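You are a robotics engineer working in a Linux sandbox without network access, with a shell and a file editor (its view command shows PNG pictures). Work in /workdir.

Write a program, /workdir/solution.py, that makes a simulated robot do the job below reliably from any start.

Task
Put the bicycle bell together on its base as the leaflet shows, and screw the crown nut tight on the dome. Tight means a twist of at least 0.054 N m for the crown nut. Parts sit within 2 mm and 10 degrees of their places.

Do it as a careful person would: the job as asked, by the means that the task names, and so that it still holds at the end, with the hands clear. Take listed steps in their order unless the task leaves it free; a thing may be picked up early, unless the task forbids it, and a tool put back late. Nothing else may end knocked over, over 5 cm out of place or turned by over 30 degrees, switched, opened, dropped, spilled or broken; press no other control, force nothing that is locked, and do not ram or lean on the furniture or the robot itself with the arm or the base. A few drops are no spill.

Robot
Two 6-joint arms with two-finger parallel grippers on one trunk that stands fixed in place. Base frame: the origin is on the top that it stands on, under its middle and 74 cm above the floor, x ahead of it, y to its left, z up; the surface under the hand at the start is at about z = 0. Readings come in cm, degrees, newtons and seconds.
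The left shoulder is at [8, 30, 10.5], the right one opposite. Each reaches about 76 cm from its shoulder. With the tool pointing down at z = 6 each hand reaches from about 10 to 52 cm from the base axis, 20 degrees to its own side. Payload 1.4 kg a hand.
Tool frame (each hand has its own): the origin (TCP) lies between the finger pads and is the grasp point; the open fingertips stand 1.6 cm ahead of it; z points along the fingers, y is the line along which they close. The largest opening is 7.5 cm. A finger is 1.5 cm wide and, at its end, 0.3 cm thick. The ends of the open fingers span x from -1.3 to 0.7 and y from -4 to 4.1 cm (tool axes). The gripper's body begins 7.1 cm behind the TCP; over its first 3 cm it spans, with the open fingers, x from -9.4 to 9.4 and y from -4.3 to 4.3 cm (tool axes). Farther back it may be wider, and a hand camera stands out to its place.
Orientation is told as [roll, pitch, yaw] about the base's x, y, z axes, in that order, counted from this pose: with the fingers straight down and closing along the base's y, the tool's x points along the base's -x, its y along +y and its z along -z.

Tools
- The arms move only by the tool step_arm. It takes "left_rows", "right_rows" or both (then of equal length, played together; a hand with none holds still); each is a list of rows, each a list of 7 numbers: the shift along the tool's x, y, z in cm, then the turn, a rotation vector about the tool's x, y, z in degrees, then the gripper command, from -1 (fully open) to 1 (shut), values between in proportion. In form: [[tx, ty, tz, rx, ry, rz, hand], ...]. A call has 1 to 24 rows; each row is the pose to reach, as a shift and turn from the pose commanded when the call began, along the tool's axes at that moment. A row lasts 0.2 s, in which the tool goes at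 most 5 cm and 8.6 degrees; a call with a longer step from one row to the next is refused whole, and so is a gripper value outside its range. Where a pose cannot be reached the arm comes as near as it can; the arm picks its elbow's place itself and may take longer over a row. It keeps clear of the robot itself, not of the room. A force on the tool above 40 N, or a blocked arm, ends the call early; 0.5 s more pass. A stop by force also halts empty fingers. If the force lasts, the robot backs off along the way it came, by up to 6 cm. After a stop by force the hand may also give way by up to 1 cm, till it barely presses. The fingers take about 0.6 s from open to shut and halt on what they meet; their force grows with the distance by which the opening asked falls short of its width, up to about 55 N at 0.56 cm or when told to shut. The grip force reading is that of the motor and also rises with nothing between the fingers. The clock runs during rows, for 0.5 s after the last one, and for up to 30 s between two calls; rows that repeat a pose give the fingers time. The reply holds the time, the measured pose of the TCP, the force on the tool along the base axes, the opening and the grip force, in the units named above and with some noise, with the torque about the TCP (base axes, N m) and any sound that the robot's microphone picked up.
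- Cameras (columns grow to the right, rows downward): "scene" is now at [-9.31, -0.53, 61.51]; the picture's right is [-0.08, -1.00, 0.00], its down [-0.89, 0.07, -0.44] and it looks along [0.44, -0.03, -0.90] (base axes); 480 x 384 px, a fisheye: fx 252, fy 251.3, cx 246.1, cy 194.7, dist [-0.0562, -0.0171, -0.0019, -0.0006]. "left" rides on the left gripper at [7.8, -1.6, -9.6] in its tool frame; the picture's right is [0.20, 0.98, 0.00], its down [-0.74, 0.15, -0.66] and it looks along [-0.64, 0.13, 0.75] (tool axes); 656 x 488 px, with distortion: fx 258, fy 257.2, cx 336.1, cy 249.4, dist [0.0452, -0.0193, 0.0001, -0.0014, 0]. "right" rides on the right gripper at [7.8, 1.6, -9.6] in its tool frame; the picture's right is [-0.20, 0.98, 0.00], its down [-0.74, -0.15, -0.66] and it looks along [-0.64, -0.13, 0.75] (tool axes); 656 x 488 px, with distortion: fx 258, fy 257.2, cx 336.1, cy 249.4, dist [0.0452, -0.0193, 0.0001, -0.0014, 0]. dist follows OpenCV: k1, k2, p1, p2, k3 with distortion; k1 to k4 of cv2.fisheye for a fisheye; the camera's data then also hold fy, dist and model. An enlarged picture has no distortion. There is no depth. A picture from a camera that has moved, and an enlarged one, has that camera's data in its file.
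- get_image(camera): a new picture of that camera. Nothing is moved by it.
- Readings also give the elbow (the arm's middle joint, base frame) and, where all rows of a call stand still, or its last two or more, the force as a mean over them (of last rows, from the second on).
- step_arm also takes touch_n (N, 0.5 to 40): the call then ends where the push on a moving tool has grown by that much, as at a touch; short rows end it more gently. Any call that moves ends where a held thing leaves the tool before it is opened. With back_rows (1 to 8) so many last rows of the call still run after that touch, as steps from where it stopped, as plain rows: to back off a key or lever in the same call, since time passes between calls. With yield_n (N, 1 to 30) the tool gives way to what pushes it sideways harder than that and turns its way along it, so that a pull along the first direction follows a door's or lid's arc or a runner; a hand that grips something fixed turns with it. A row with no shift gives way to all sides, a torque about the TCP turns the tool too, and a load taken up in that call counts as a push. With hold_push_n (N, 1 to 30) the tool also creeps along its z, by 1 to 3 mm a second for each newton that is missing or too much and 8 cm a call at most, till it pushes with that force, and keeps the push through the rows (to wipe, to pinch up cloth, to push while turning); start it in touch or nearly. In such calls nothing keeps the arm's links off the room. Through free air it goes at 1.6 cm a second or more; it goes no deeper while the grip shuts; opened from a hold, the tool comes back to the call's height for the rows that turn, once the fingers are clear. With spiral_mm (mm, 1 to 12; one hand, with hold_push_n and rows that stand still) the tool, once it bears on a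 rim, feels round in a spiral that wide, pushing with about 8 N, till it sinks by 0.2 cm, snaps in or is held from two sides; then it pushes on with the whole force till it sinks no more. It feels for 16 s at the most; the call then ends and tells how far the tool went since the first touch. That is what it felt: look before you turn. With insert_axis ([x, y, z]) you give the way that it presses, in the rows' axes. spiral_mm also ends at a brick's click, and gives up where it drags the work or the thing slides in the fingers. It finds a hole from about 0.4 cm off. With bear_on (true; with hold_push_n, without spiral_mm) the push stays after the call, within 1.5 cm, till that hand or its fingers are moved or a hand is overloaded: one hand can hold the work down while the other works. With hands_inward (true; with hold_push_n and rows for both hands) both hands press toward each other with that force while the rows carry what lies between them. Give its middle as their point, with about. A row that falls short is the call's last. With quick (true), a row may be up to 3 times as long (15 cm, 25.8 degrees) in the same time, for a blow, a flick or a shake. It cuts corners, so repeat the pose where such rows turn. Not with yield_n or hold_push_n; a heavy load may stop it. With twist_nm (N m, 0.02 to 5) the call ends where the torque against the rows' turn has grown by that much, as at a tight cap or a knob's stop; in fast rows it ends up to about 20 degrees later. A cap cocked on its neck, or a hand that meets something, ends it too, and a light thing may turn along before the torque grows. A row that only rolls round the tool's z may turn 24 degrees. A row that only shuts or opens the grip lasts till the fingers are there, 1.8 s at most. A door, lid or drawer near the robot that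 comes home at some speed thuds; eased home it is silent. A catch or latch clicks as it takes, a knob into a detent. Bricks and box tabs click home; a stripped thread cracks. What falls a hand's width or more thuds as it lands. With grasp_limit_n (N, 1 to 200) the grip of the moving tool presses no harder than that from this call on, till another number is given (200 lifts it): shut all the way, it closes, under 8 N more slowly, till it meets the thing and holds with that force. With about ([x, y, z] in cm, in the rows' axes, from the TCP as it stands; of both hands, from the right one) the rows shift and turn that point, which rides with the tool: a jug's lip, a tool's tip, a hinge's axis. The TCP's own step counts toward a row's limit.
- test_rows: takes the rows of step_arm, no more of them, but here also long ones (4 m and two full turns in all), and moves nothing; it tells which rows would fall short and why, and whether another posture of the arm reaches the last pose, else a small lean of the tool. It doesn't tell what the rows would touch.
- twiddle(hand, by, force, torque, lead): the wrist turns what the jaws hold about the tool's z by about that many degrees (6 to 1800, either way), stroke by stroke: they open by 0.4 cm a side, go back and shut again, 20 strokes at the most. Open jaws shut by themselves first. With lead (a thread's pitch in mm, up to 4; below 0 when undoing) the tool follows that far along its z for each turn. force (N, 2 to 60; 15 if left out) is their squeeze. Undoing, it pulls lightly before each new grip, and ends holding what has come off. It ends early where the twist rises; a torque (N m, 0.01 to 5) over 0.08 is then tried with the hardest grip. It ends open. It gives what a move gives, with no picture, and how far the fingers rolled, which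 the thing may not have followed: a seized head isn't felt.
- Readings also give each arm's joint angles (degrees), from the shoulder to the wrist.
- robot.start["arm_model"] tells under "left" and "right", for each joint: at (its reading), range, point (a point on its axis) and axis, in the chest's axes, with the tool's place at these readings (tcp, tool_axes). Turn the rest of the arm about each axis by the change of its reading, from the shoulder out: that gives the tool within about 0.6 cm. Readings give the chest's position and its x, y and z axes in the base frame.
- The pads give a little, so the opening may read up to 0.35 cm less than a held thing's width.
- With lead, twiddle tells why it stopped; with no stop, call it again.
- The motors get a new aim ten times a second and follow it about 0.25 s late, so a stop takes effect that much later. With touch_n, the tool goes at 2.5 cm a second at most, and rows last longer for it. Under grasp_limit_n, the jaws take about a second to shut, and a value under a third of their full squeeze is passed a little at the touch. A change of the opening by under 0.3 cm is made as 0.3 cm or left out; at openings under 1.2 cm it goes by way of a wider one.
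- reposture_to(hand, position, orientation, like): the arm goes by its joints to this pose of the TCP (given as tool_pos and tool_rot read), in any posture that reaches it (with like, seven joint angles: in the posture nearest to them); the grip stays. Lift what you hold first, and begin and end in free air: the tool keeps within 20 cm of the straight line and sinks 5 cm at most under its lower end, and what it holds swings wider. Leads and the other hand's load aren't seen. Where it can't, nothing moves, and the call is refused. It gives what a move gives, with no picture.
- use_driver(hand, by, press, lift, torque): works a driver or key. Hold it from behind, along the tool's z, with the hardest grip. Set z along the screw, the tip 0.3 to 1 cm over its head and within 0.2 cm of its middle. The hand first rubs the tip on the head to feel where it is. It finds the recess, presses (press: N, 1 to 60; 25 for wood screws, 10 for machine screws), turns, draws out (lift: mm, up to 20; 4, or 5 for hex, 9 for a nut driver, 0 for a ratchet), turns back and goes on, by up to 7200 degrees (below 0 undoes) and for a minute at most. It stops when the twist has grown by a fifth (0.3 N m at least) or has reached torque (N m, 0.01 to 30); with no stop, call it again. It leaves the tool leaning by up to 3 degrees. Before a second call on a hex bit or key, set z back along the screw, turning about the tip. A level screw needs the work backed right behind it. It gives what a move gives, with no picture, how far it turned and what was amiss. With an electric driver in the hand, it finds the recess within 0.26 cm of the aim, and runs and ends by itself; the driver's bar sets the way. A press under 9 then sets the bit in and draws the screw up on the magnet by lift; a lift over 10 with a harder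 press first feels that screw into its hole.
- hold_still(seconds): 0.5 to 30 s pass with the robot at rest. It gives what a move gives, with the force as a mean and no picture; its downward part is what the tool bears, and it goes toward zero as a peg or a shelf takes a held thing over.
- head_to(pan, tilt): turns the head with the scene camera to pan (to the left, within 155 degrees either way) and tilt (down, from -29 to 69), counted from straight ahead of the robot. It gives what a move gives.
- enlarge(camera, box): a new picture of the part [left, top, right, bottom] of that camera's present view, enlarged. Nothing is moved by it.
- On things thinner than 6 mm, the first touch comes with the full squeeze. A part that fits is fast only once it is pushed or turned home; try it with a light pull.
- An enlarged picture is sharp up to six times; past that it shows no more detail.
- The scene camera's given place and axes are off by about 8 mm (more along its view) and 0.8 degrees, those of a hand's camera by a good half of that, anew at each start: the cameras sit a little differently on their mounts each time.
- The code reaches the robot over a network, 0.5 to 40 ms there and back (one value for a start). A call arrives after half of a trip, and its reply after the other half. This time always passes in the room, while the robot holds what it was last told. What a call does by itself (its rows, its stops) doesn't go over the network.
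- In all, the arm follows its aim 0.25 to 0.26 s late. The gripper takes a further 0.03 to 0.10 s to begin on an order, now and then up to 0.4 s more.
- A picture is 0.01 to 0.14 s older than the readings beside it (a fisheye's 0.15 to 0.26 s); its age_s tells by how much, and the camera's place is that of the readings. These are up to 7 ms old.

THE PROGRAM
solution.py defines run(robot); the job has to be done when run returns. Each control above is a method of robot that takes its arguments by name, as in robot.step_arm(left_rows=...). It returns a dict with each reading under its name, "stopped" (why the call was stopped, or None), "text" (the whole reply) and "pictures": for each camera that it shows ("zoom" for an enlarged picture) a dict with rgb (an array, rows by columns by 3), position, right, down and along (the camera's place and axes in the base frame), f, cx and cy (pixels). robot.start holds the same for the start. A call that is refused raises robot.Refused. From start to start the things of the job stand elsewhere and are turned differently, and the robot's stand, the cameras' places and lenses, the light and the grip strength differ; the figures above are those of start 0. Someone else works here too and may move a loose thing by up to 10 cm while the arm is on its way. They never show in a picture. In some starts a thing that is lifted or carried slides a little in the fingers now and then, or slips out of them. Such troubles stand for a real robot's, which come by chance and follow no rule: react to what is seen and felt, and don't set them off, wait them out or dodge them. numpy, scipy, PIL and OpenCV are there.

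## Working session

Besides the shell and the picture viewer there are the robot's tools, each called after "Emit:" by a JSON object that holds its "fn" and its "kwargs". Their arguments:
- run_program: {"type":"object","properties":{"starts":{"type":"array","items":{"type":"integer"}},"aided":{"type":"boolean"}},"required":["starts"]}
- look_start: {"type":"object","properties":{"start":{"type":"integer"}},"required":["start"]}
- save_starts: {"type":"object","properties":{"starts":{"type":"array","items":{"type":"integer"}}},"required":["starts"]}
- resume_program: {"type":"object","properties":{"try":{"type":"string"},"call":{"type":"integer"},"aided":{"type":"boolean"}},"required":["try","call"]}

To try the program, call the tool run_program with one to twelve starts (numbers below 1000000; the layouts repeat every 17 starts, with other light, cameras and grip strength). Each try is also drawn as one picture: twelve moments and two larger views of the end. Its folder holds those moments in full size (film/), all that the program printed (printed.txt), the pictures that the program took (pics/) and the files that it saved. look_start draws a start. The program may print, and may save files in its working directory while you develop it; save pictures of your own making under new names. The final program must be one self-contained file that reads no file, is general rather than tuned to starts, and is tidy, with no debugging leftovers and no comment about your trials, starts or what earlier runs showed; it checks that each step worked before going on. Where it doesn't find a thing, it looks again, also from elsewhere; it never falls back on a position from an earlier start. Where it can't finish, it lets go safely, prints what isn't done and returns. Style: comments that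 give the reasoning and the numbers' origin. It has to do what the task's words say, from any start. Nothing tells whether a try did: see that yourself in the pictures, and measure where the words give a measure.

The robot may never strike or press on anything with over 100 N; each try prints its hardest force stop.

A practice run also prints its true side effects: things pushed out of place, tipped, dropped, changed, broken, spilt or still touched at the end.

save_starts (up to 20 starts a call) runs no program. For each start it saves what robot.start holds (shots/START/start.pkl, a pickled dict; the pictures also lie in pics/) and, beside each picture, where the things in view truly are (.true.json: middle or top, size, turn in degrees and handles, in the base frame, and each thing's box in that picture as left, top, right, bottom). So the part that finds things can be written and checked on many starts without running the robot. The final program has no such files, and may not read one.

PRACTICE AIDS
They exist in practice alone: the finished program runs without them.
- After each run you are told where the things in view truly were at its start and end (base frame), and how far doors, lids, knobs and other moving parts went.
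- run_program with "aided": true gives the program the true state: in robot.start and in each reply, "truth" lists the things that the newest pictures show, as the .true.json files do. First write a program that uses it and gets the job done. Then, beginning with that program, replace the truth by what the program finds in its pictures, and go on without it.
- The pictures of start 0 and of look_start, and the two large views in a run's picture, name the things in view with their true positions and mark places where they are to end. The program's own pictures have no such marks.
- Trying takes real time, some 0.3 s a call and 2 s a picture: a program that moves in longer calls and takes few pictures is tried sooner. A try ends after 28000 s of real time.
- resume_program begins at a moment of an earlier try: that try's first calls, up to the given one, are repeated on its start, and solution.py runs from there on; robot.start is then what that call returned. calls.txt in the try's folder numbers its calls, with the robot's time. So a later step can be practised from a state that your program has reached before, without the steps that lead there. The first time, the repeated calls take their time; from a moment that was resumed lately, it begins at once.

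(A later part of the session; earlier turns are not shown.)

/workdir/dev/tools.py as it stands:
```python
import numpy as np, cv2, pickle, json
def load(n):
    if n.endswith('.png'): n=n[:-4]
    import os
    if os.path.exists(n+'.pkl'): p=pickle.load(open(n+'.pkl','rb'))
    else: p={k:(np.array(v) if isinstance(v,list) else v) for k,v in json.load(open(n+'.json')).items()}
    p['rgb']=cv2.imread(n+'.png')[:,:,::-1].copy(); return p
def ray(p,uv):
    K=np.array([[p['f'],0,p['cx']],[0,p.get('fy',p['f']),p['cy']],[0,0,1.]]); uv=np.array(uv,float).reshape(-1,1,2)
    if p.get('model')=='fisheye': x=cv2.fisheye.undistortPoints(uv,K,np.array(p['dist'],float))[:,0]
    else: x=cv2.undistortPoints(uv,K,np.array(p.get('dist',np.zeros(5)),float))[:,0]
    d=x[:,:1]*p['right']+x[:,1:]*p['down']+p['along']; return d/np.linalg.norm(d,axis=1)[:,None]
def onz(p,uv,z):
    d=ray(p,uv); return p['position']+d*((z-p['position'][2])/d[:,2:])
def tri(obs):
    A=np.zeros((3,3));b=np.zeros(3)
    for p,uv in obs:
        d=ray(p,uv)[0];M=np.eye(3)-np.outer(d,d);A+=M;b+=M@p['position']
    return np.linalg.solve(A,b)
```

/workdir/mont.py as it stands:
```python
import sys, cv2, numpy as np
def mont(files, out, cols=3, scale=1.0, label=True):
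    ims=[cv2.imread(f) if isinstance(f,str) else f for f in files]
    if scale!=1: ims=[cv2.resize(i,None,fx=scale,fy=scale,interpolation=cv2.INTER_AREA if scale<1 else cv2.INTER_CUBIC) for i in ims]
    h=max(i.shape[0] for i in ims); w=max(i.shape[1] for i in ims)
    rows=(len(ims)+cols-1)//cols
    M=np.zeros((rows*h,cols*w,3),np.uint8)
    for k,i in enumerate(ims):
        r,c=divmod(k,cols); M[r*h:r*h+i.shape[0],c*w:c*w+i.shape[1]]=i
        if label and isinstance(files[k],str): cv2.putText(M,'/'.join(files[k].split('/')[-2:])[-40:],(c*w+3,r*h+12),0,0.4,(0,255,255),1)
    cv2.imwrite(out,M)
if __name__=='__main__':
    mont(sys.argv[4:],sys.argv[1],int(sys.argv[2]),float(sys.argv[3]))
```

```bash
cd /workdir && cat src/30_vision.py dev/env.py dev/kin.py dev/lib0.py
```

```text
# ----------------------------------------------------------------------------------------------
# Pictures, and fitting solids to the edges in them.
# ----------------------------------------------------------------------------------------------

class Picture:
    """An enlarged picture, which has no distortion. Poses given to it are in the camera's axes."""

    def __init__(self, data):
        self.rgb = np.asarray(data["rgb"], np.float32)
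        self.height, self.width = self.rgb.shape[:2]
        self.f = np.array([data["f"], data.get("fy", data["f"])], float)
        self.centre = np.array([data["cx"], data["cy"]], float)
        axes = np.stack([data["right"], data["down"], data["along"]], 1)
        self.camera = pose(data["position"], Rotation.from_matrix(axes).as_matrix())
        self.maps = {}

    def project(self, points):
        return points[..., :2] / np.maximum(points[..., 2:], 1e-3) * self.f + self.centre

    def rays(self, pixels):
        flat = (np.asarray(pixels, float) - self.centre) / self.f
        return np.concatenate([flat, np.ones_like(flat[..., :1])], -1)

    def inside(self, pixels, margin=0):
        return ((pixels >= margin) & (pixels <= np.array([self.width, self.height]) - 1 - margin)).all(-1)

    def read(self, pixels, image=None):
        grid = pixels.reshape(len(pixels), -1, 2).astype(np.float32)
        image = self.rgb if image is None else image
        values = cv2.remap(image, grid, None, cv2.INTER_LINEAR, borderMode=cv2.BORDER_REPLICATE)
        return values.reshape(pixels.shape[:-1] + image.shape[2:])


def hidden(points, triangles, slack=0.03):
    """Which points lie behind one of the triangles, as seen from the origin."""
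    normal = np.cross(triangles[:, 1] - triangles[:, 0], triangles[:, 2] - triangles[:, 0])
    reach = (normal * triangles[:, 0]).sum(1)
    facing = (reach < -1e-9) & (triangles[:, :, 2].min(1) > 0.1)
    triangles, normal, reach = triangles[facing], normal[facing], reach[facing]
    corners = (triangles[..., :2] / triangles[..., 2:]).astype(np.float32)
    flat = (points[:, :2] / points[:, 2:]).astype(np.float32)
    low, high = corners.min(1), corners.max(1)
    u, v = flat[:, :1], flat[:, 1:]
    i, j = np.nonzero((u >= low[:, 0]) & (u <= high[:, 0]) & (v >= low[:, 1]) & (v <= high[:, 1]))
    a = corners[j] - flat[i, None]
    b = np.roll(a, -1, 1)
    within = (a[..., 0] * b[..., 1] - a[..., 1] * b[..., 0] <= 0).all(1)
    i, j = i[within], j[within]
    behind = ((points[i] * normal[j]).sum(1) - reach[j]) / norm(normal[j], axis=1) < -slack / 3
    behind &= (1 - reach[j] / np.minimum((points[i] * normal[j]).sum(1), -1e-12)) * points[i, 2] > slack
    result = np.zeros(len(points), bool)
    result[i[behind]] = True
    return result


def visible_edges(picture, solid, T, screens=None, count=400):
    """About `count` points on the edges that show: their edge, share along it, place, and normal in the picture."""
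    ends = apply(T, solid.ends)
    facing = np.einsum("ekj,ej->ek", solid.normals @ T[:3, :3].T, ends.mean(1)) < 0
    shows = np.where(solid.sharp, facing.any(1), facing[:, 0] != facing[:, 1]) & (ends[:, :, 2].min(1) > 1)
    pixels = picture.project(ends)
    shows &= (pixels.max(1) > 0).all(1) & (pixels.min(1) < (picture.width, picture.height)).all(1)
    edges = np.nonzero(shows)[0]
    run = pixels[edges, 1] - pixels[edges, 0]
    length = norm(run, axis=1)
    total = np.cumsum(np.minimum(length, 2 * picture.width))
    if not len(edges) or total[-1] < 8:
        return np.zeros(0, int), np.zeros(0), np.zeros((0, 3)), np.zeros((0, 2))
    step = max(2.0, total[-1] / (1.5 * count))
    marks = np.arange(step / 2, total[-1], step)
    k = np.searchsorted(total, marks)
    share = 1 - (total[k] - marks) / np.diff(total, prepend=0)[k]
    edges = edges[k]
    points = solid.ends[edges, 0] * (1 - share[:, None]) + solid.ends[edges, 1] * share[:, None]
    seen = apply(T, points)
    triangles = apply(T, solid.triangles)
    if screens is not None:
        triangles = np.concatenate([triangles, screens.triangles])
    good = picture.inside(picture.project(seen), 3) & ~hidden(seen, triangles)
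    across = unit(run[k][:, ::-1] * (1, -1))
    return edges[good], share[good], points[good], across[good]


def edge_candidates(picture, pixels, across, reach, blur):
    """For each pixel, the three clearest edges within `reach` along its normal: distances and weights."""
    pad = int(3 * blur + 2)
    steps = np.arange(-reach - pad, reach + pad + 1.0)
    along = across[:, ::-1] * (1, -1)
    grid = (pixels[:, None, None] + steps[None, :, None, None] * across[:, None, None]
            + np.arange(-2.0, 2.1)[None, None, :, None] * along[:, None, None] * min(blur, 1.0))
    profile = picture.read(grid).mean(2)
    k = np.arange(-pad + 1, pad)
    bell = np.exp(-0.5 * (k / blur) ** 2)
    slope = cv2.filter2D(profile, -1, (k * bell / np.abs(k * bell).sum() * 2)[None].astype(np.float32))
    shade = cv2.filter2D(profile, -1, (bell / bell.sum())[None].astype(np.float32)).mean(2) + 25.0
    power = norm(slope, axis=2)
    left, middle, right = power[:, pad - 1:-pad - 1], power[:, pad:-pad], power[:, pad + 1:-pad + 1]
    contrast = np.where((middle > left) & (middle >= right), middle / shade[:, pad:-pad], 0)
    place = steps[pad:-pad] + 0.5 * (left - right) / np.minimum(left - 2 * middle + right, -1e-6)
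    best = np.argsort(-contrast, 1)[:, :3]
    contrast, place = np.take_along_axis(contrast, best, 1), np.take_along_axis(place, best, 1)
    # Grain makes steps of up to about 4 % of the brightness; an edge of 25 % is as sure as any.
    weight = np.clip((contrast - 0.04) / 0.21, 0, 1) * np.minimum(1, 2.5 * contrast / np.maximum(contrast[:, :1], 1e-6))
    return np.where(weight > 0, place, 1e3), weight


def match(distance, weight, moved, width):
    """Takes the likeliest candidate of each edge point; gives its distance and a weight that drops outliers."""
    gap = distance - moved[:, None]
    merit = weight / (1 + (gap / width) ** 2) ** 2
    best = merit.argmax(1)[:, None]
    return np.take_along_axis(gap, best, 1)[:, 0], np.take_along_axis(merit, best, 1)[:, 0]


def pixel_rates(picture, T, points, across):
    """How far each edge point moves along its normal per cm of shift and degree of turn in the solid's axes."""
    seen = apply(T, points)
    pull = across * picture.f / seen[:, 2:]
    pull = np.c_[pull, -(pull * seen[:, :2]).sum(1) / seen[:, 2]] @ T[:3, :3]
    return np.c_[pull, np.radians(np.cross(points, pull))]


class Fit:
    """A fitted pose, the share of the solid's visible edges that the picture bears out, and their number."""

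    def __init__(self, T, support=0.0, count=0, spread=None):
        self.T, self.support, self.count = T, support, count
        self.spread = np.full(6, np.inf) if spread is None else spread


def refine(picture, solid, T, doubt, screens=None, prior=None, reaches=(10, 5, 3), count=400):
    """Fits a pose to the picture's edges. `doubt` says how far it may lie from `prior`, along and about its axes."""
    prior = T if prior is None else prior
    stiffness = np.diag(np.asarray(doubt, float) ** -2.0)
    fit = Fit(T)
    for reach in reaches:
        _, _, points, across = visible_edges(picture, solid, T, screens, count)
        if len(points) < 12:
            return Fit(T)
        pixels = picture.project(apply(T, points))
        distance, weight = edge_candidates(picture, pixels, across, reach, 1.0 if reach < 6 else 1.5)
        for width in np.geomspace(reach * 0.6, max(reach * 0.25, 1.0), 6):
            moved = ((picture.project(apply(T, points)) - pixels) * across).sum(1)
            gap, merit = match(distance, weight, moved, width)
            J = pixel_rates(picture, T, points, across)
            # Neighbouring edge points err alike, so all of them count as some 60 measurements of 0.5 px.
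            W = merit * min(1.0, 60.0 / len(points)) / 0.5 ** 2
            H = (J.T * W) @ J + stiffness
            step = np.linalg.solve(H, (J.T * W) @ gap + stiffness @ offset(T, prior))
            T = T @ pose(step[:3], step[3:])
        moved = ((picture.project(apply(T, points)) - pixels) * across).sum(1)
        support = match(distance, np.sqrt(weight), moved, 2.0)[1].mean()
        fit = Fit(T, support, len(points), np.sqrt(np.diag(inv(H))))
    return fit


def edge_maps(picture, shrink):
    """For eight directions, how clearly an edge with that normal passes each pixel of the shrunken picture."""
    if shrink not in picture.maps:
        small = cv2.resize(picture.rgb, None, fx=1 / shrink, fy=1 / shrink, interpolation=cv2.INTER_AREA)
        tones = np.log(cv2.GaussianBlur(small, (0, 0), 0.7) + 25.0)
        du, dv = (cv2.Sobel(tones, -1, *d, scale=0.25) for d in ((1, 0), (0, 1)))
        power = (du * du + dv * dv).sum(2) + 1e-9
        clear = np.clip((np.sqrt(power) - 0.04) / 0.2, 0, 1)
        maps = []
        for angle in np.arange(8) * np.pi / 8:
            share = ((du * np.cos(angle) + dv * np.sin(angle)) ** 2).sum(2) / power
            response = (clear * share ** 4).astype(np.float32)
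            # Less the surroundings' mean, so that a patch full of edges doesn't match everything.
            maps.append(cv2.GaussianBlur(response, (0, 0), 0.8) - 0.7 * cv2.blur(response, (13, 13)))
        picture.maps[shrink] = maps
    return picture.maps[shrink]


def sweep(picture, solid, T, radius, screens=None, shrink=3, peaks=2):
    """Slides the solid's edges over the picture by up to `radius` pixels; gives the best scores and shifts."""
    _, _, points, across = visible_edges(picture, solid, T, screens, 200)
    if len(points) < 12:
        return []
    r = int(radius / shrink) + 1
    maps = [np.pad(m, r + 1) for m in edge_maps(picture, shrink)]
    cells = np.round((picture.project(apply(T, points)) + 0.5) / shrink - 0.5).astype(int) + 1
    bins = np.round(np.arctan2(across[:, 1], across[:, 0]) * 8 / np.pi).astype(int) % 8
    score = sum(maps[k][v:v + 2 * r + 1, u:u + 2 * r + 1] for (u, v), k in zip(cells, bins)) / len(points)
    v, u = np.nonzero(score >= cv2.dilate(score, np.ones((5, 5))))
    best = np.argsort(-score[v, u])[:peaks]
    return [(float(score[v[k], u[k]]), (np.array([u[k], v[k]]) - r) * float(shrink)) for k in best]


def swung(picture, T, shift):
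    """The pose as it is when the camera turns so that the solid moves by `shift` pixels."""
    before = unit(T[:3, 3])
    after = unit(picture.rays(picture.project(T[:3, 3]) + shift))
    return pose(turn=np.degrees(np.cross(before, after))) @ T
import sys,glob,pickle,json,time; sys.path.insert(0,'/workdir')
from mont import mont
for f in sorted(glob.glob('/workdir/src/*.py')): exec(compile(open(f).read(),f,'exec'))
exec(open('/workdir/dev/tools.py').read()); exec(open('/workdir/dev/calib.py').read())
np.set_printoptions(precision=3,suppress=True,linewidth=170)
def P_(n):
    p=load(n)
    if 'dist' in p and p.get('model')!='fisheye':
        K=np.array([[p['f'],0,p['cx']],[0,p['fy'],p['cy']],[0,0,1.]]); p['rgb']=cv2.undistort(p['rgb'],K,np.array(p['dist'],float))
    return Picture(p)
class Kin:
    def __init__(s, start, side):
        m = start['arm_model'][side]; s.idx=[0,1,3,4,5,6]
        s.at = np.array(m['at'])[s.idx]; s.lim=np.array(m['range'])[s.idx]
        s.pt = np.array(m['point'])[s.idx]+np.array(start['chest position']); s.ax=np.array(m['axis'])[s.idx]
        s.ax/=np.linalg.norm(s.ax,axis=1)[:,None]
        s.tcp=np.array(m['tcp'])+np.array(start['chest position']); s.R=Rot.from_matrix(np.array(m['tool_axes']).T).as_matrix()
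    def fk(s,q,jac=False):
        R=np.eye(3); t=np.zeros(3); A=[];P=[]
        for a,p,d in zip(s.ax,s.pt,np.radians(q-s.at)):
            A.append(R@a);P.append(R@p+t)
            Q=cv2.Rodrigues(a*d)[0]; t=t+R@(p-Q@p); R=R@Q
        p=R@s.tcp+t; Rt=R@s.R
        if not jac: return p,Rt
        A=np.array(A);P=np.array(P)
        return p,Rt,np.vstack([np.cross(A,p-P).T,A.T])
    def ik(s,p,R,q0=None):
        q=(s.at if q0 is None else q0).copy()
        for i in range(40):
            pp,RR,J=s.fk(q,True)
            e=np.r_[p-pp,cv2.Rodrigues(R@RR.T)[0].ravel()]
            if np.abs(e[:3]).max()<1e-3 and np.abs(e[3:]).max()<1e-4: return q
            d=np.linalg.solve(J.T@J+1e-6*np.eye(6),J.T@e); d*=min(1,0.4/np.abs(d).max())
            q+=np.degrees(d)
        return None
    def margin(s,p,R):
        q=s.ik(np.array(p,float),R)
        if q is None: return -99
        return np.minimum(q-s.lim[:,0],s.lim[:,1]-q).min()
import numpy as np, cv2, pickle
from scipy.spatial.transform import Rotation as Rot
R0 = np.diag([-1., 1., -1.])
def rpy(r, p, y): return Rot.from_euler('xyz', [r, p, y], degrees=True).as_matrix() @ R0
def to_rpy(R): return Rot.from_matrix(R @ R0.T).as_euler('xyz', degrees=True)
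def rotvec(R): return Rot.from_matrix(R).as_rotvec(degrees=True)
def rotmat(v): return Rot.from_rotvec(v, degrees=True).as_matrix()
LOG=[]
def save(name, p):
    cv2.imwrite(name+'.png', p['rgb'][:, :, ::-1])
    pickle.dump({k:v for k,v in p.items() if k!='rgb'}, open(name+'.pkl','wb'))
def project(pic, P):
    d = np.atleast_2d(P) - pic['position']
    X = np.stack([d @ pic['right'], d @ pic['down'], d @ pic['along']], -1)
    K = np.array([[pic['f'],0,pic['cx']],[0,pic.get('fy',pic['f']),pic['cy']],[0,0,1.]])
    if pic.get('model')=='fisheye':
        return cv2.fisheye.projectPoints(X[None].astype(float), np.zeros(3), np.zeros(3), K, np.array(pic['dist'],float))[0][0]
    return cv2.projectPoints(X.astype(float), np.zeros(3), np.zeros(3), K, np.array(pic.get('dist',np.zeros(5)),float))[0][:,0]
class Arm:
    def __init__(s, robot, side):
        s.robot, s.side = robot, side
        s.read(robot.start); s.cp, s.cR = s.p.copy(), s.R.copy(); s.g = -1.
        pic = robot.start['pictures'].get(side)
        s.pic0=pic
        if pic is not None:
            s.cam_p = s.R.T @ (pic['position']-s.p); s.cam_R = s.R.T @ np.stack([pic['right'],pic['down'],pic['along']],1)
    def read(s, r):
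        s.r = r; s.p = np.array(r[s.side+'_tool_pos']); s.R = rpy(*r[s.side+'_tool_rot'])
        s.F = np.array(r[s.side+'_ft_force']); s.w = r[s.side+'_gripper_width']
    def rows(s, poses, **kw):
        rows = [list(s.cR.T @ (p - s.cp)) + list(rotvec(s.cR.T @ R)) + [g] for p, R, g in poses]
        r = s.robot.step_arm(**{s.side+'_rows': [[float(x) for x in q] for q in rows]}, **kw)
        s.read(r); s.cp, s.cR, s.g = poses[-1]
        if r['stopped']: print('STOPPED', r['stopped'])
        return r
    def go(s, p, R=None, g=None, v=3., w=8., hold=0, **kw):
        p = np.array(p, float); R = s.cR if R is None else R; g = s.g if g is None else g
        rv = rotvec(s.cR.T @ R)
        n = int(max(1, np.ceil(np.linalg.norm(p-s.cp)/v), np.ceil(np.linalg.norm(rv)/w)))
        poses = [(s.cp+(p-s.cp)*(i+1)/n, s.cR @ rotmat(rv*(i+1)/n), g) for i in range(n)] + [(p,R,g)]*hold
        for i in range(0, len(poses), 24): r = s.rows(poses[i:i+24], **kw)
        return r
    def cam(s):
        C = s.R @ s.cam_R
        return dict(s.pic0, position=s.p + s.R @ s.cam_p, right=C[:,0], down=C[:,1], along=C[:,2])
    def zoom(s, P, half, name):
        c = s.cam(); u = project(c, P)[0]; h = half
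        box = [int(max(0,u[0]-h)), int(max(0,u[1]-h)), int(min(655,u[0]+h)), int(min(487,u[1]+h))]
        r = s.robot.enlarge(camera=s.side, box=box); save(name, r['pictures']['zoom']); return r
    def show(s, t=''):
        print(t, s.side, 't', s.r['time_s'], 'p', s.p, 'err', np.round(s.p-s.cp,2), 'rerr', np.round(rotvec(s.R@s.cR.T),1), 'F', s.F, 'w', s.w)
```

```bash
cd /workdir && cat dev/tools.py dev/calib.py dev/e5.py; cat dev/c_parts.py dev/c_more.py dev/c_finger.py | head -200
```

```text
import numpy as np, cv2, pickle, json
def load(n):
    if n.endswith('.png'): n=n[:-4]
    import os
    if os.path.exists(n+'.pkl'): p=pickle.load(open(n+'.pkl','rb'))
    else: p={k:(np.array(v) if isinstance(v,list) else v) for k,v in json.load(open(n+'.json')).items()}
    p['rgb']=cv2.imread(n+'.png')[:,:,::-1].copy(); return p
def ray(p,uv):
    K=np.array([[p['f'],0,p['cx']],[0,p.get('fy',p['f']),p['cy']],[0,0,1.]]); uv=np.array(uv,float).reshape(-1,1,2)
    if p.get('model')=='fisheye': x=cv2.fisheye.undistortPoints(uv,K,np.array(p['dist'],float))[:,0]
    else: x=cv2.undistortPoints(uv,K,np.array(p.get('dist',np.zeros(5)),float))[:,0]
    d=x[:,:1]*p['right']+x[:,1:]*p['down']+p['along']; return d/np.linalg.norm(d,axis=1)[:,None]
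def onz(p,uv,z):
    d=ray(p,uv); return p['position']+d*((z-p['position'][2])/d[:,2:])
def tri(obs):
    A=np.zeros((3,3));b=np.zeros(3)
    for p,uv in obs:
        d=ray(p,uv)[0];M=np.eye(3)-np.outer(d,d);A+=M;b+=M@p['position']
    return np.linalg.solve(A,b)
# joint fit of shape parameters and per-view poses (development only)
def overlay(pic, items, scale=1, screens=None, count=1500):
    im=cv2.resize(np.clip((pic.rgb/255)**0.7*255,0,255).astype(np.uint8)[:,:,::-1],None,fx=scale,fy=scale,interpolation=cv2.INTER_CUBIC)
    cols=[(0,255,0),(255,0,255),(0,255,255),(255,255,0),(0,128,255),(255,128,0)]
    for k,(s,T) in enumerate(items):
        e,sh,P,n=visible_edges(pic,s,T,screens,count)
        for u in pic.project(apply(T,P)):
            x,y=np.round((u+.5)*scale-.5).astype(int); im[y:y+1+(scale>1),x:x+1+(scale>1)]=cols[k%6]
    return im
def joint(make, par, free, views, reaches=(12,8,5,3,3), doubt=(2,2,2,8,8,8), pdoubt=0.3, count=900, verbose=True):
    # views: list of [pic, T, screens]
    par=dict(par); par0=dict(par); T0=[v[1].copy() for v in views]; nf=len(free)
    for reach in reaches:
        S=make(par); data=[]
        for v in views:
            pic,T=v[0],v[1]
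            e,sh,P,n=visible_edges(pic,S,T,v[2] if len(v)>2 else None,count)
            if len(P)<10: data.append(None); continue
            px=pic.project(apply(T,P)); d,w=edge_candidates(pic,px,n,reach,1.0 if reach<6 else 1.5)
            data.append((e,sh[:,None],n,px,d,w))
        dS=[]; E0=S.ends.copy(); pl=dict(par)
        for k in free:
            for h in (1e-4,-1e-4,1e-6,1e-8):
                q=dict(par); q[k]+=h; s2=make(q)
                if s2.ends.shape==S.ends.shape: break
            dS.append((s2.ends-S.ends)/h)
        for width in np.geomspace(reach*.6,max(reach*.25,1),5):
            S.ends=E0+sum(d*(par[k]-pl[k]) for d,k in zip(dS,free))
            N=nf+6*len(views); H=np.zeros((N,N)); g=np.zeros(N); sup=[]
            for i,k in enumerate(free):
                pd=pdoubt*(30 if k.startswith('a_') else 1); H[i,i]+=pd**-2; g[i]+=(par0[k]-par[k])*pd**-2
            for vi,(v,D) in enumerate(zip(views,data)):
                idx=np.r_[np.arange(nf),nf+6*vi+np.arange(6)].astype(int); st=np.array(doubt,float)**-2.
                H[idx[nf:],idx[nf:]]+=st; g[idx[nf:]]+=st*offset(v[1],T0[vi])
                if D is None: sup.append(0); continue
                e,sh,n,px,d,w=D; pic,T=v[0],v[1]
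                P=S.ends[e,0]*(1-sh)+S.ends[e,1]*sh
                moved=((pic.project(apply(T,P))-px)*n).sum(1); gap,m=match(d,w,moved,width)
                J=pixel_rates(pic,T,P,n)
                Jp=np.stack([((x[e,0]*(1-sh)+x[e,1]*sh)*J[:,:3]).sum(1) for x in dS],1) if nf else np.zeros((len(P),0))
                J=np.c_[Jp,J]; H[np.ix_(idx,idx)]+=(J.T*m)@J; g[idx]+=(J.T*m)@gap
                sup.append(match(d,np.sqrt(w),moved,2.)[1].mean())
            x=np.linalg.solve(H,g)
            for i,k in enumerate(free): par[k]+=x[i]
            for vi,v in enumerate(views): s=x[nf+6*vi:nf+6*vi+6]; v[1]=v[1]@pose(s[:3],s[3:])
    sd=np.sqrt(np.diag(inv(H)))
    if verbose:
        print(', '.join(f'{k}={par[k]:.3f}({sd[i]:.3f})' for i,k in enumerate(free))); print('support',np.round(sup,2))
    return par
def pnp(pic,P,uv,T):
    K=np.array([[pic.f[0],0,pic.centre[0]],[0,pic.f[1],pic.centre[1]],[0,0,1]])
    ok,r,t=cv2.solvePnP(np.array(P,float),np.array(uv,float),K,None,cv2.Rodrigues(T[:3,:3])[0],T[:3,3].copy().reshape(3,1),True)
    return pose(t.ravel(),cv2.Rodrigues(r)[0])
def put(pic,T,P,uv):
    # shift T sideways so that its point P falls on pixel uv
    s=apply(T,P); return shifted(T,pic.rays(uv)*s[2]-s)
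def coarse(pic,S,T,radius=90,screens=None,spins=(-4,0,4),scales=(.95,1,1.05),doubt=(1,1,1,5,5,5),top=4):
    c=[]
    for a in spins:
        for k in scales:
            Q=pose(turn=unit(T[:3,3])*a)@T; Q[:3,3]*=k
            c+=[(s,swung(pic,Q,d)) for s,d in sweep(pic,S,Q,radius,screens)]
    c.sort(key=lambda x:-x[0])
    f=[refine(pic,S,Q,doubt,screens,reaches=(16,10,5,3)) for s,Q in c[:top]]
    return max(f,key=lambda x:x.support)
def topview(pic,T,half=3,res=80,grid=.5,z=0):
    a=np.arange(-half*res,half*res)/res; X,Y=np.meshgrid(a,-a)
    im=pic.read(pic.project(apply(T,np.stack([X,Y,X*0+z],-1))))
    im=(np.clip(im/np.percentile(im,99),0,1)**.7*255).astype(np.uint8)[:,:,::-1].copy()
    if grid:
      for g in np.arange(-half,half+.01,grid):
        k=int(round((g+half)*res))
        for h in np.arange(-half,half+.01,grid):
            cv2.circle(im,(k,int(round((h+half)*res))),2 if (g==0 or h==0) else 1,(0,255,0),-1)
    return im
def joint2(par, free, views, poses, reaches=(12,8,5,3,3), doubt=(2,2,2,8,8,8), pdoubt=0.3, count=900):
    # views: list of (pic, make, group, screens, pre) ; T = pre @ poses[group]
    par=dict(par); par0=dict(par); T0=[p.copy() for p in poses]; nf=len(free)
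    for reach in reaches:
        data=[]; pl=dict(par); cache={}
        for pic,make,gi,scr,pre in views:
            if make not in cache:
                S=make(par); dS=[]
                for k in free:
                    for h in (1e-4,-1e-4,1e-6,1e-8):
                        q=dict(par); q[k]+=h; s2=make(q)
                        if s2.ends.shape==S.ends.shape: break
                    dS.append((s2.ends-S.ends)/h)
                cache[make]=S,dS
            S,dS=cache[make]; T=pre@poses[gi]
            e,sh,P,n=visible_edges(pic,S,T,scr,count)
            if len(P)<10: data.append(None); continue
            px=pic.project(apply(T,P)); d,w=edge_candidates(pic,px,n,reach,1.0 if reach<6 else 1.5); sh=sh[:,None]
            data.append((P,np.stack([x[e,0]*(1-sh)+x[e,1]*sh for x in dS],2) if nf else np.zeros((len(P),3,0)),n,px,d,w))
        for width in np.geomspace(reach*.6,max(reach*.25,1),5):
            N=nf+6*len(poses); H=np.zeros((N,N)); g=np.zeros(N); sup=[]
            for i,k in enumerate(free):
                pd=pdoubt*(30 if k.startswith('a_') else 1); H[i,i]+=pd**-2; g[i]+=(par0[k]-par[k])*pd**-2
            for gi in range(len(poses)):
                idx=nf+6*gi+np.arange(6); st=np.array(doubt[gi] if np.ndim(doubt)==2 else doubt,float)**-2.; H[idx,idx]+=st; g[idx]+=st*offset(poses[gi],T0[gi])
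            dp=np.array([par[k]-pl[k] for k in free])
            for (pic,make,gi,scr,pre),D in zip(views,data):
                if D is None: sup.append(0); continue
                idx=np.r_[np.arange(nf),nf+6*gi+np.arange(6)].astype(int)
                P,dP,n,px,d,w=D; T=pre@poses[gi]; P=P+dP@dp
                moved=((pic.project(apply(T,P))-px)*n).sum(1); gap,m=match(d,w,moved,width)
                J=pixel_rates(pic,T,P,n); J=np.c_[np.einsum('ij,ijk->ik',J[:,:3],dP),J]
                H[np.ix_(idx,idx)]+=(J.T*m)@J; g[idx]+=(J.T*m)@gap; sup.append(match(d,np.sqrt(w),moved,2.)[1].mean())
            x=np.linalg.solve(H,g)
            for i,k in enumerate(free): par[k]+=x[i]
            for gi in range(len(poses)): s=x[nf+6*gi:nf+6*gi+6]; poses[gi]=poses[gi]@pose(s[:3],s[3:])
    sd=np.sqrt(np.diag(inv(H)))
    print(', '.join(f'{k}={par[k]:.3f}({sd[i]:.3f})' for i,k in enumerate(free))); print('support',np.round(sup,2))
    return par
def run(robot):
    base=[t for t in robot.start['truth'] if t['name']=='bell base'][0]['centre']; B=np.array([base[0],base[1],6.]); log=[]
    rng=np.random.default_rng(1)
    for side,sg in (('right',1),('left',-1)):
        A=Arm(robot,side); K=Kin(robot.start,side); home=(A.cp.copy(),A.cR.copy())
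        for g in (-1,-0.3,0.5):
            A.go(A.cp,g=g,hold=4); r=robot.enlarge(camera=side,box=[245,180,445,330]); save(f'own_{side}_{g}',r['pictures']['zoom']); pickle.dump((A.p,A.R,A.w),open(f'own_{side}_{g}_tool.pkl','wb'))
        A.go(A.cp,g=-1); q=K.at.copy(); n=0
        while n<14:
            p=B+[rng.uniform(-14,4),rng.uniform(-16,4)*sg,rng.uniform(8,12)]; R=rpy(rng.uniform(-15,15),rng.uniform(-25,5),sg*rng.uniform(-50,100))
            if K.margin(p,R)<4 or p[0]<14 or p[0]>36: continue
            C=R@A.cam_R; u=project(dict(A.pic0,position=p+R@A.cam_p,right=C[:,0],down=C[:,1],along=C[:,2]),B)[0]
            if not(130<u[0]<520 and 70<u[1]<190): continue
            q1=K.ik(p,R); m=int(np.abs(q1-q).max()/4.5)+2
            poses=[(*K.fk(q+(q1-q)*(i+1)/m),-1) for i in range(m)]; poses+=poses[-1:]
            if min(x[0][2] for x in poses[len(poses)//2:])<13.2: continue
            for i in range(0,len(poses),24): A.rows(poses[i:i+24])
            q=q1; A.show(); 
            if np.linalg.norm(A.p-A.cp)>.7: A.cp,A.cR=A.p,A.R; q=K.ik(A.p,A.R)
            r=A.zoom(B,110,f'{side}{n}'); log.append(dict(side=side,n=n,p=A.p,R=A.R,q=A.r[side+'_joint angles'])); n+=1
        q1=K.at; m=int(np.abs(q1-q).max()/4.5)+2
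        poses=[(*K.fk(q+(q1-q)*(i+1)/m),-1) for i in range(m)]
        for i in range(0,len(poses),24): A.rows(poses[i:i+24])
    pickle.dump((log,B,robot.start['arm_model'],robot.start['chest position']),open('log.pkl','wb'))
exec(open('/workdir/dev/env.py').read())
def lever(p):
    t=p['t']
    s=prism(np.array([(p['x1']-.1,-p['w']),(-.1,-p['w']),(-.1,p['w']),(p['x1']-.1,p['w'])]),0,t)
    s+=rounded_box((p['x0'],-p['pw'],p['pz0']),(p['x1'],p['pw'],p['pz1']),p['pr'])
    s+=lathe([(p['dr'],0),(p['dr'],t+.001)])+lathe([(p['hr'],t),(p['br'],t),(p['br'],p['bh']),(p['hr'],p['bh'])],hollow=True)
    d=np.hypot(p['sx'],p['sy'])
    s+=prism(capsule(0,d,p['ar']),0,t).at(level(0,0,0,np.degrees(np.arctan2(p['sy'],p['sx']))))+pin((p['sx'],p['sy']),p['sr'],t,p['sh'],p['sc'])
    teeth=cog(5,p['root'],p['tip'],p['foot'],p['crest'],p['a_0'],p['a_p'])
    s+=prism(np.r_[[(0,0)],teeth[1:-1]],0,t)
    return s
lever_par=dict(t=.25,x0=-3.1,x1=-2.1,w=.4,pw=.7,pz0=0,pz1=1,pr=.2,dr=.5,hr=.21,br=.38,bh=.6,sx=.08,sy=.97,ar=.32,sr=.11,sh=.7,sc=.04,root=1.5,tip=1.65,foot=.17,crest=.04,a_0=-59,a_p=8)
def gear(p):
    return prism(cog(24,p['root'],p['tip'],p['foot'],p['crest']),p['z0'],p['z1'])+marking(circle(p['hr']),p['z1'])
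gear_par=dict(root=.8,tip=.91,foot=.13,crest=.06,z0=.3,z1=.6,hr=.2)
def link(p):
    h=p['L']/2
    return prism(capsule(-h,h,p['r']),0,p['t'])+marking(circle(p['hr'],(h,0)),p['t'])+marking(circle(p['hr'],(-h,0)),p['t'])
link_par=dict(L=2.113,r=.4,t=.27,hr=.21)
def ring(p):
    r,R,c,h,d=p['r'],p['R'],p['c'],p['h'],p['d']
    return lathe([(r+d,0),(R-c,0),(R,c),(R,h-c),(R-c,h),(r+d,h),(r,h-d),(r,d)],n=32,hollow=True)
ring_par=dict(r=.22,R=.65,c=.05,d=.06,h=.4)
def spring(p):
    h=p['L']/2; s=lathe([(p['cr'],-p['cl']),(p['cr'],p['cl'])],n=16).at(pose((0,0,.3),(0,90,0)))
    s.sharp[:]=False
    for x in(-h,h): s+=lathe([(p['r'],.3-p['t']),(p['R'],.3-p['t']),(p['R'],.3+p['t']),(p['r'],.3+p['t'])],(x,0),hollow=True)
    return s
spring_par=dict(L=2.5,cr=.3,cl=.85,r=.175,R=.335,t=.04)
def rotor(p):
    s=prism(capsule(-p['e'],p['e'],p['r']),p['z0'],p['z1'])+marking(circle(p['hr']),p['z1'])
    for x in(-p['px'],p['px']): s+=pin((x,0),p['pr'],p['z1'],p['ph'],p['pc'])
    return s+lathe([(.5,0),(.5,p['z0'])]).mute()
rotor_par=dict(e=1.6,r=.55,z0=1.0,z1=1.3,hr=.27,px=1.6,pr=.15,ph=1.9,pc=.06)
def run(name,make,par,fixed,files,T0,show=6,radius=110,spins=(-4,0,4)):
    views=[];S=make(par)
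    for n in files:
        pic=P_(n); T=inv(pic.camera)@T0; f=coarse(pic,S,T,radius,spins=spins,doubt=(1,1,1,3,3,4)); print(n[-10:],round(f.support,2),offset(T,f.T))
        if f.support>.3: views.append([pic,f.T])
    for it in range(2): par=joint(make,par,[k for k in par if k not in fixed],views,reaches=(10,6,4,3),doubt=(1,1,1,2,2,4),pdoubt=.1)
    S=make(par); out=[]
    for v in views[:show]:
        c=v[0].project(apply(v[1],S.triangles.reshape(-1,3).mean(0))); im=overlay(v[0],[(S,v[1])],count=600)
        out.append(cv2.getRectSubPix(im,(380,380),(float(round(c[0]))+.5,float(round(c[1]))+.5)))
    return out
if __name__=='__main__':
    d='runs/004_start0/'; out=[]
    out+=run('lever',lever,lever_par,['x0'],[d+f'Llever{i}' for i in (1,0,3,4,2,5,6)],level(39.5,11.6,1.7),5)
    out+=run('gear',gear,gear_par,['tip','z1'],[d+f'Lgear{i}' for i in (0,2,4,5,6)],level(32,11.5,1.5),3,spins=(-6,-3,0,3,6))
    out+=run('link',link,link_par,['L'],[d+f'Llink{i}' for i in (4,6,2,3)],level(32,6.5,1.7),2)
    out+=run('ring',ring,ring_par,['R'],[d+f'Rring{i}' for i in (1,2,3,7)],level(26.8,-10.5,1.7),3)
    out+=run('spring',spring,spring_par,['L'],[d+f'Rspring{i}' for i in (1,2,3,0)],level(31.4,-11.3,.9,-36),3)
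    out+=run('rotor',rotor,rotor_par,['px','z1'],[d+f'Rrotor{i}' for i in (4,5,6)],level(22.1,-1.4,0,-146),3)
    mont(out,'pics/m.png',5)
src=open('/workdir/dev/c_parts.py').read().split("if __name__")[0]; exec(src)
def gear(p):
    return prism(cog(26,p['root'],p['tip'],p['foot'],p['crest']),p['z0'],p['z1'])+marking(circle(p['hr']),p['z1'])
def spring(p):
    h=p['L']/2; s=lathe([(p['cr'],-p['cl']),(p['cr'],p['cl'])],n=16).at(pose((0,0,p['cz']),(0,90,0)))
    for x in(-h,h): s+=lathe([(p['r'],0),(p['R'],0),(p['R'],p['t']),(p['r'],p['t'])],(x,0),hollow=True)
    return s
d='runs/004_start0/'; out=[]
out+=run('gear',gear,dict(gear_par,z0=.26),['tip','z1'],[d+f'Lgear{i}' for i in (0,2,4,5,6)],level(32,11.5,1.5),2,spins=(-6,-3,0,3,6))
out+=run('spring',spring,dict(L=2.532,cr=.29,cl=.83,cz=.3,r=.185,R=.343,t=.09),['L'],[d+f'Rspring{i}' for i in (1,2,3,0)],level(31.4,-11.3,.9,-36),3)
mont(out,'pics/m.png',5)
exec(open('/workdir/dev/c_base.py').read().split("if __name__")[0].split('\n',1)[1])
par,TT=pickle.load(open('dev/base2.pkl','rb'))
names=[f'runs/003_start0/z{i}' for i in range(5)]+['runs/005_start0/'+n for n in [f'B{i}' for i in range(9)]+[f'Bz{i}' for i in (1,2,3,4,5,6,7,8)]]
views=[[P_(n),T] for n,T in zip(names,TT)]
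def cup(p):
    R,r=p['R'],p['r']; arc=np.linspace(-180+p['a_g0'],180-p['a_g1'],42)
    s=loft([[ (rr*np.cos(np.radians(a)),rr*np.sin(np.radians(a)),z) for rr,z in ((r,-.2),(r,p['rim']),(R,p['rim']),(R,-.2))] for a in arc])
    s+=prism(np.r_[circle(r,n=42,span=(arc[0],arc[-1])),circle(R,n=8,span=(arc[-1],arc[0]+360))],-.2,0)
    b=base(p); k=len(lathe([(R,p['cupb']),(R,0)],n=48).ends)
    s+=lathe([(p['pr'],0),(p['pr'],p['sh'])],n=20)+pin((0,0),p['tr'],p['sh'],p['top'],p['tc'])
    s+=pin((p['lx'],0),p['lr'],0,p['lh'],p['lc'])+pin((p['gx'],p['gy']),p['lr'],0,p['gh'],p['lc'])
    s+=lathe([(p['cr'],0),(p['cr'],p['ch'])],(p['sx'],p['sy']),20)+pin((p['sx'],p['sy']),p['sr'],p['ch'],p['sth'],p['sc'])
    s+=rounded_box((-3.8,-4.8,p['bz0']),(3.8,4.8,-3.6),.2)
    for k in(-1,1): s+=rounded_box((-1.4,k*3.6-.6,-4),(1.4,k*3.6+.6,-.6),.2)
    s+=lathe([(.99,-5.6),(1.11,-5.48),(1.11,5.48),(.99,5.6)],n=32).at(pose((0,0,-2),(90,0,0)))
    return s
par.update(a_g0=32,a_g1=22,sth=.75,sc=.055,top=3.2,tc=.07)
par=joint(cup,par,['a_g0','a_g1','sth','sc','sr','top','tc','tr','lh','gh','lc','lr','bz0','r','R','rim'],views,reaches=(4,3,3))
exec(open('/workdir/dev/env.py').read())
def finger(p,w):
    s=None
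    for k in (1,-1):
        rings=[]
        for i in (3,2,1,0):
            z,xf,xb,yi,yf,yb=(p[f'{n}{i}'] for n in ('z','xf','xb','yi','yf','yb'))
            r=[(xf,w/2+yi,z),(xf,w/2+yf,z),(xb,w/2+yb,z),(xb,w/2+yi,z)]
            r=np.array(r)*(1,k,1); rings.append(r if k>0 else r[::-1])
        f=loft(rings,crease=100); s=f if s is None else s+f
    return s
par=dict(z0=1.6,xf0=.58,xb0=-.3,yi0=0.02,yf0=.2,yb0=.2, z1=1.45,xf1=.7,xb1=-.5,yi1=0,yf1=.3,yb1=.3, z2=-1.1,xf2=.7,xb2=-2.75,yi2=0.05,yf2=.75,yb2=.75, z3=-4.5,xf3=.7,xb3=-5.7,yi3=0.27,yf3=2.3,yb3=2.3)
d='runs/005_start0/'
st=pickle.load(open('shots/0/start.pkl','rb'))
def toolpose(p,r): return pose(p,Rotation.from_euler('xyz',r,degrees=True).as_matrix()@FINGERS_DOWN)
views=[];poses=[]
W={'-1':7.5,'0':3.75,'0.6':1.5,'1':0.0}
def mk(w): return lambda p: finger(p,w)
MK={k:mk(w) for k,w in W.items()}
for gi,side in enumerate(('right','left')):
    for g in W:
        pic=P_(d+f'own_{side}_{g}'); views.append((pic,MK[g],gi,None,np.eye(4)))
    poses.append(inv(pic.camera)@toolpose(st[side+'_tool_pos'],st[side+'_tool_rot']))
m26=mk(2.61)
for k in range(3):
    pic=P_(d+f'other{k}'); p,R,w=pickle.load(open(d+f'other{k}_tool.pkl','rb')); views.append((pic,m26,2+k,None,np.eye(4))); poses.append(inv(pic.camera)@pose(p,R))
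def show(): mont([overlay(v[0],[(v[1](par),poses[v[2]])],count=800) for v in [views[i] for i in (0,2,3,5,8,9,10)]],'pics/m.png',4,.75)
if __name__=='__main__':
    for gi,vi in ((0,1),(1,5),(2,8),(3,9),(4,10)):
        v=views[vi]; c=sweep(v[0],v[1](par),poses[gi],70,shrink=4); print(c); poses[gi]=swung(v[0],poses[gi],c[0][1])
    poses[0]=put(views[2][0],poses[0],(.62,.87,1.58),(339,102))
    free=[k for k in par if k not in('z0','yi0','z3','xf1','z1')]
    db=[(.4,.4,.4,.4,.4,.4)]*2+[(1,1,1,3,3,3)]*3
    for it in range(2): par=joint2(par,free,views,poses,reaches=(16,10,6,4,3),doubt=db,pdoubt=.05)
    pickle.dump((par,poses),open('dev/finger.pkl','wb'))
    show()
```

View /workdir/start0/pics/000_scene.png

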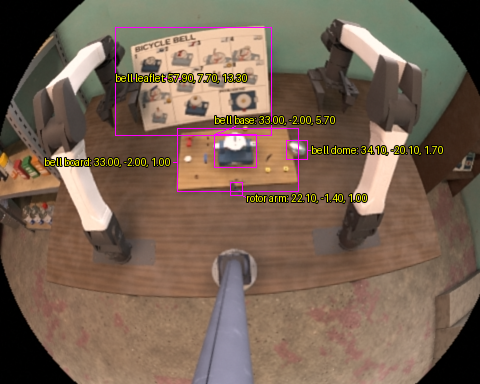

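```bash
cd /workdir && ls runs/003_start0 runs/004_start0 runs/005_start0 | grep -v pkl | tr '\n' ' '; echo; cat shots/0/pics/000_scene.true.json | head -c 2500
```

```text
runs/003_start0: calls.txt film film.png full0.png full1.png full2.png full3.png full4.png pics printed.txt solution.py z0.png z1.png z2.png z3.png z4.png  runs/004_start0: Lfull0.png Lfull1.png Lfull2.png Lfull3.png Lfull4.png Lfull5.png Lfull6.png Lgear0.png Lgear2.png Lgear3.png Lgear4.png Lgear5.png Lgear6.png Llever0.png Llever1.png Llever2.png Llever3.png Llever4.png Llever5.png Llever6.png Llink0.png Llink2.png Llink3.png Llink4.png Llink5.png Llink6.png Rdome0.png Rdome1.png Rdome3.png Rfull0.png Rfull1.png Rfull2.png Rfull3.png Rfull4.png Rfull5.png Rfull6.png Rfull7.png Rring1.png Rring2.png Rring3.png Rring7.png Rrotor4.png Rrotor5.png Rrotor6.png Rspring0.png Rspring1.png Rspring2.png Rspring3.png calls.txt film film.png leaf0.png leaf1.png leaf2.png leaf3.png leaf4.png leaf5.png leaf6.png leaf7.png leaf_full.png pics printed.txt solution.py  runs/005_start0: B0.png B1.png B2.png B3.png B4.png B5.png B6.png B7.png B8.png Bfull0.png Bfull1.png Bfull2.png Bfull3.png Bfull4.png Bfull5.png Bfull6.png Bfull7.png Bfull8.png Bz0.png Bz1.png Bz2.png Bz3.png Bz4.png Bz5.png Bz6.png Bz7.png Bz8.png calls.txt f_open.png film film.png other0.png other1.png other2.png other3.png own_left_-1.png own_left_0.6.png own_left_0.png own_left_1.png own_right_-1.png own_right_0.6.png own_right_0.png own_right_1.png pics printed.txt solution.py 
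{"time_s": 0.0, "things": [{"name": "thumb lever", "centre": [38.7, 11.5, 2.2], "size": [2.7, 4.6, 1.0], "yaw": -90.0, "tilt": 0, "foot_top_z": [1.7, 2.7]}, {"name": "rotor arm", "centre": [22.1, -1.4, 1.0], "size": [4.3, 1.1, 1.9], "yaw": -146.0, "tilt": 0, "foot_top_z": [0.0, 1.9], "box": [230, 182, 242, 195]}, {"name": "bell dome", "centre": [34.1, -20.1, 1.7], "size": [5.8, 5.8, 2.2], "yaw": -92.0, "tilt": 12, "foot_top_z": [0.0, 3.3], "box": [286, 140, 307, 159]}, {"name": "crown nut", "centre": [42.3, -5.4, 1.4], "size": [1.4, 1.4, 1.0], "yaw": 138.0, "tilt": 0, "foot_top_z": [0.9, 1.9]}, {"name": "bell leaflet", "centre": [57.9, 7.7, 13.3], "size": [42.0, 19.3, 26.5], "yaw": -85.0, "tilt": 0, "foot_top_z": [0.0, 26.5], "box": [115, 27, 271, 135]}, {"name": "bell base", "centre": [33.0, -2.0, 5.7], "size": [11.2, 7.6, 9.5], "yaw": -90.0, "tilt": 0, "foot_top_z": [0.9, 10.4], "box": [214, 134, 256, 167]}, {"name": "bell board", "centre": [33.0, -2.0, 1.0], "size": [33.0, 20.0, 2.0], "yaw": -90.0, "tilt": 0, "foot_top_z": [0.0, 2.0], "box": [177, 128, 298, 191]}]}
```

```bash
cd /workdir && python3 mont.py pics/m.png 3 0.8 runs/004_start0/leaf{1,2,3,4,5,6}.png
```

```text
(no output)
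```

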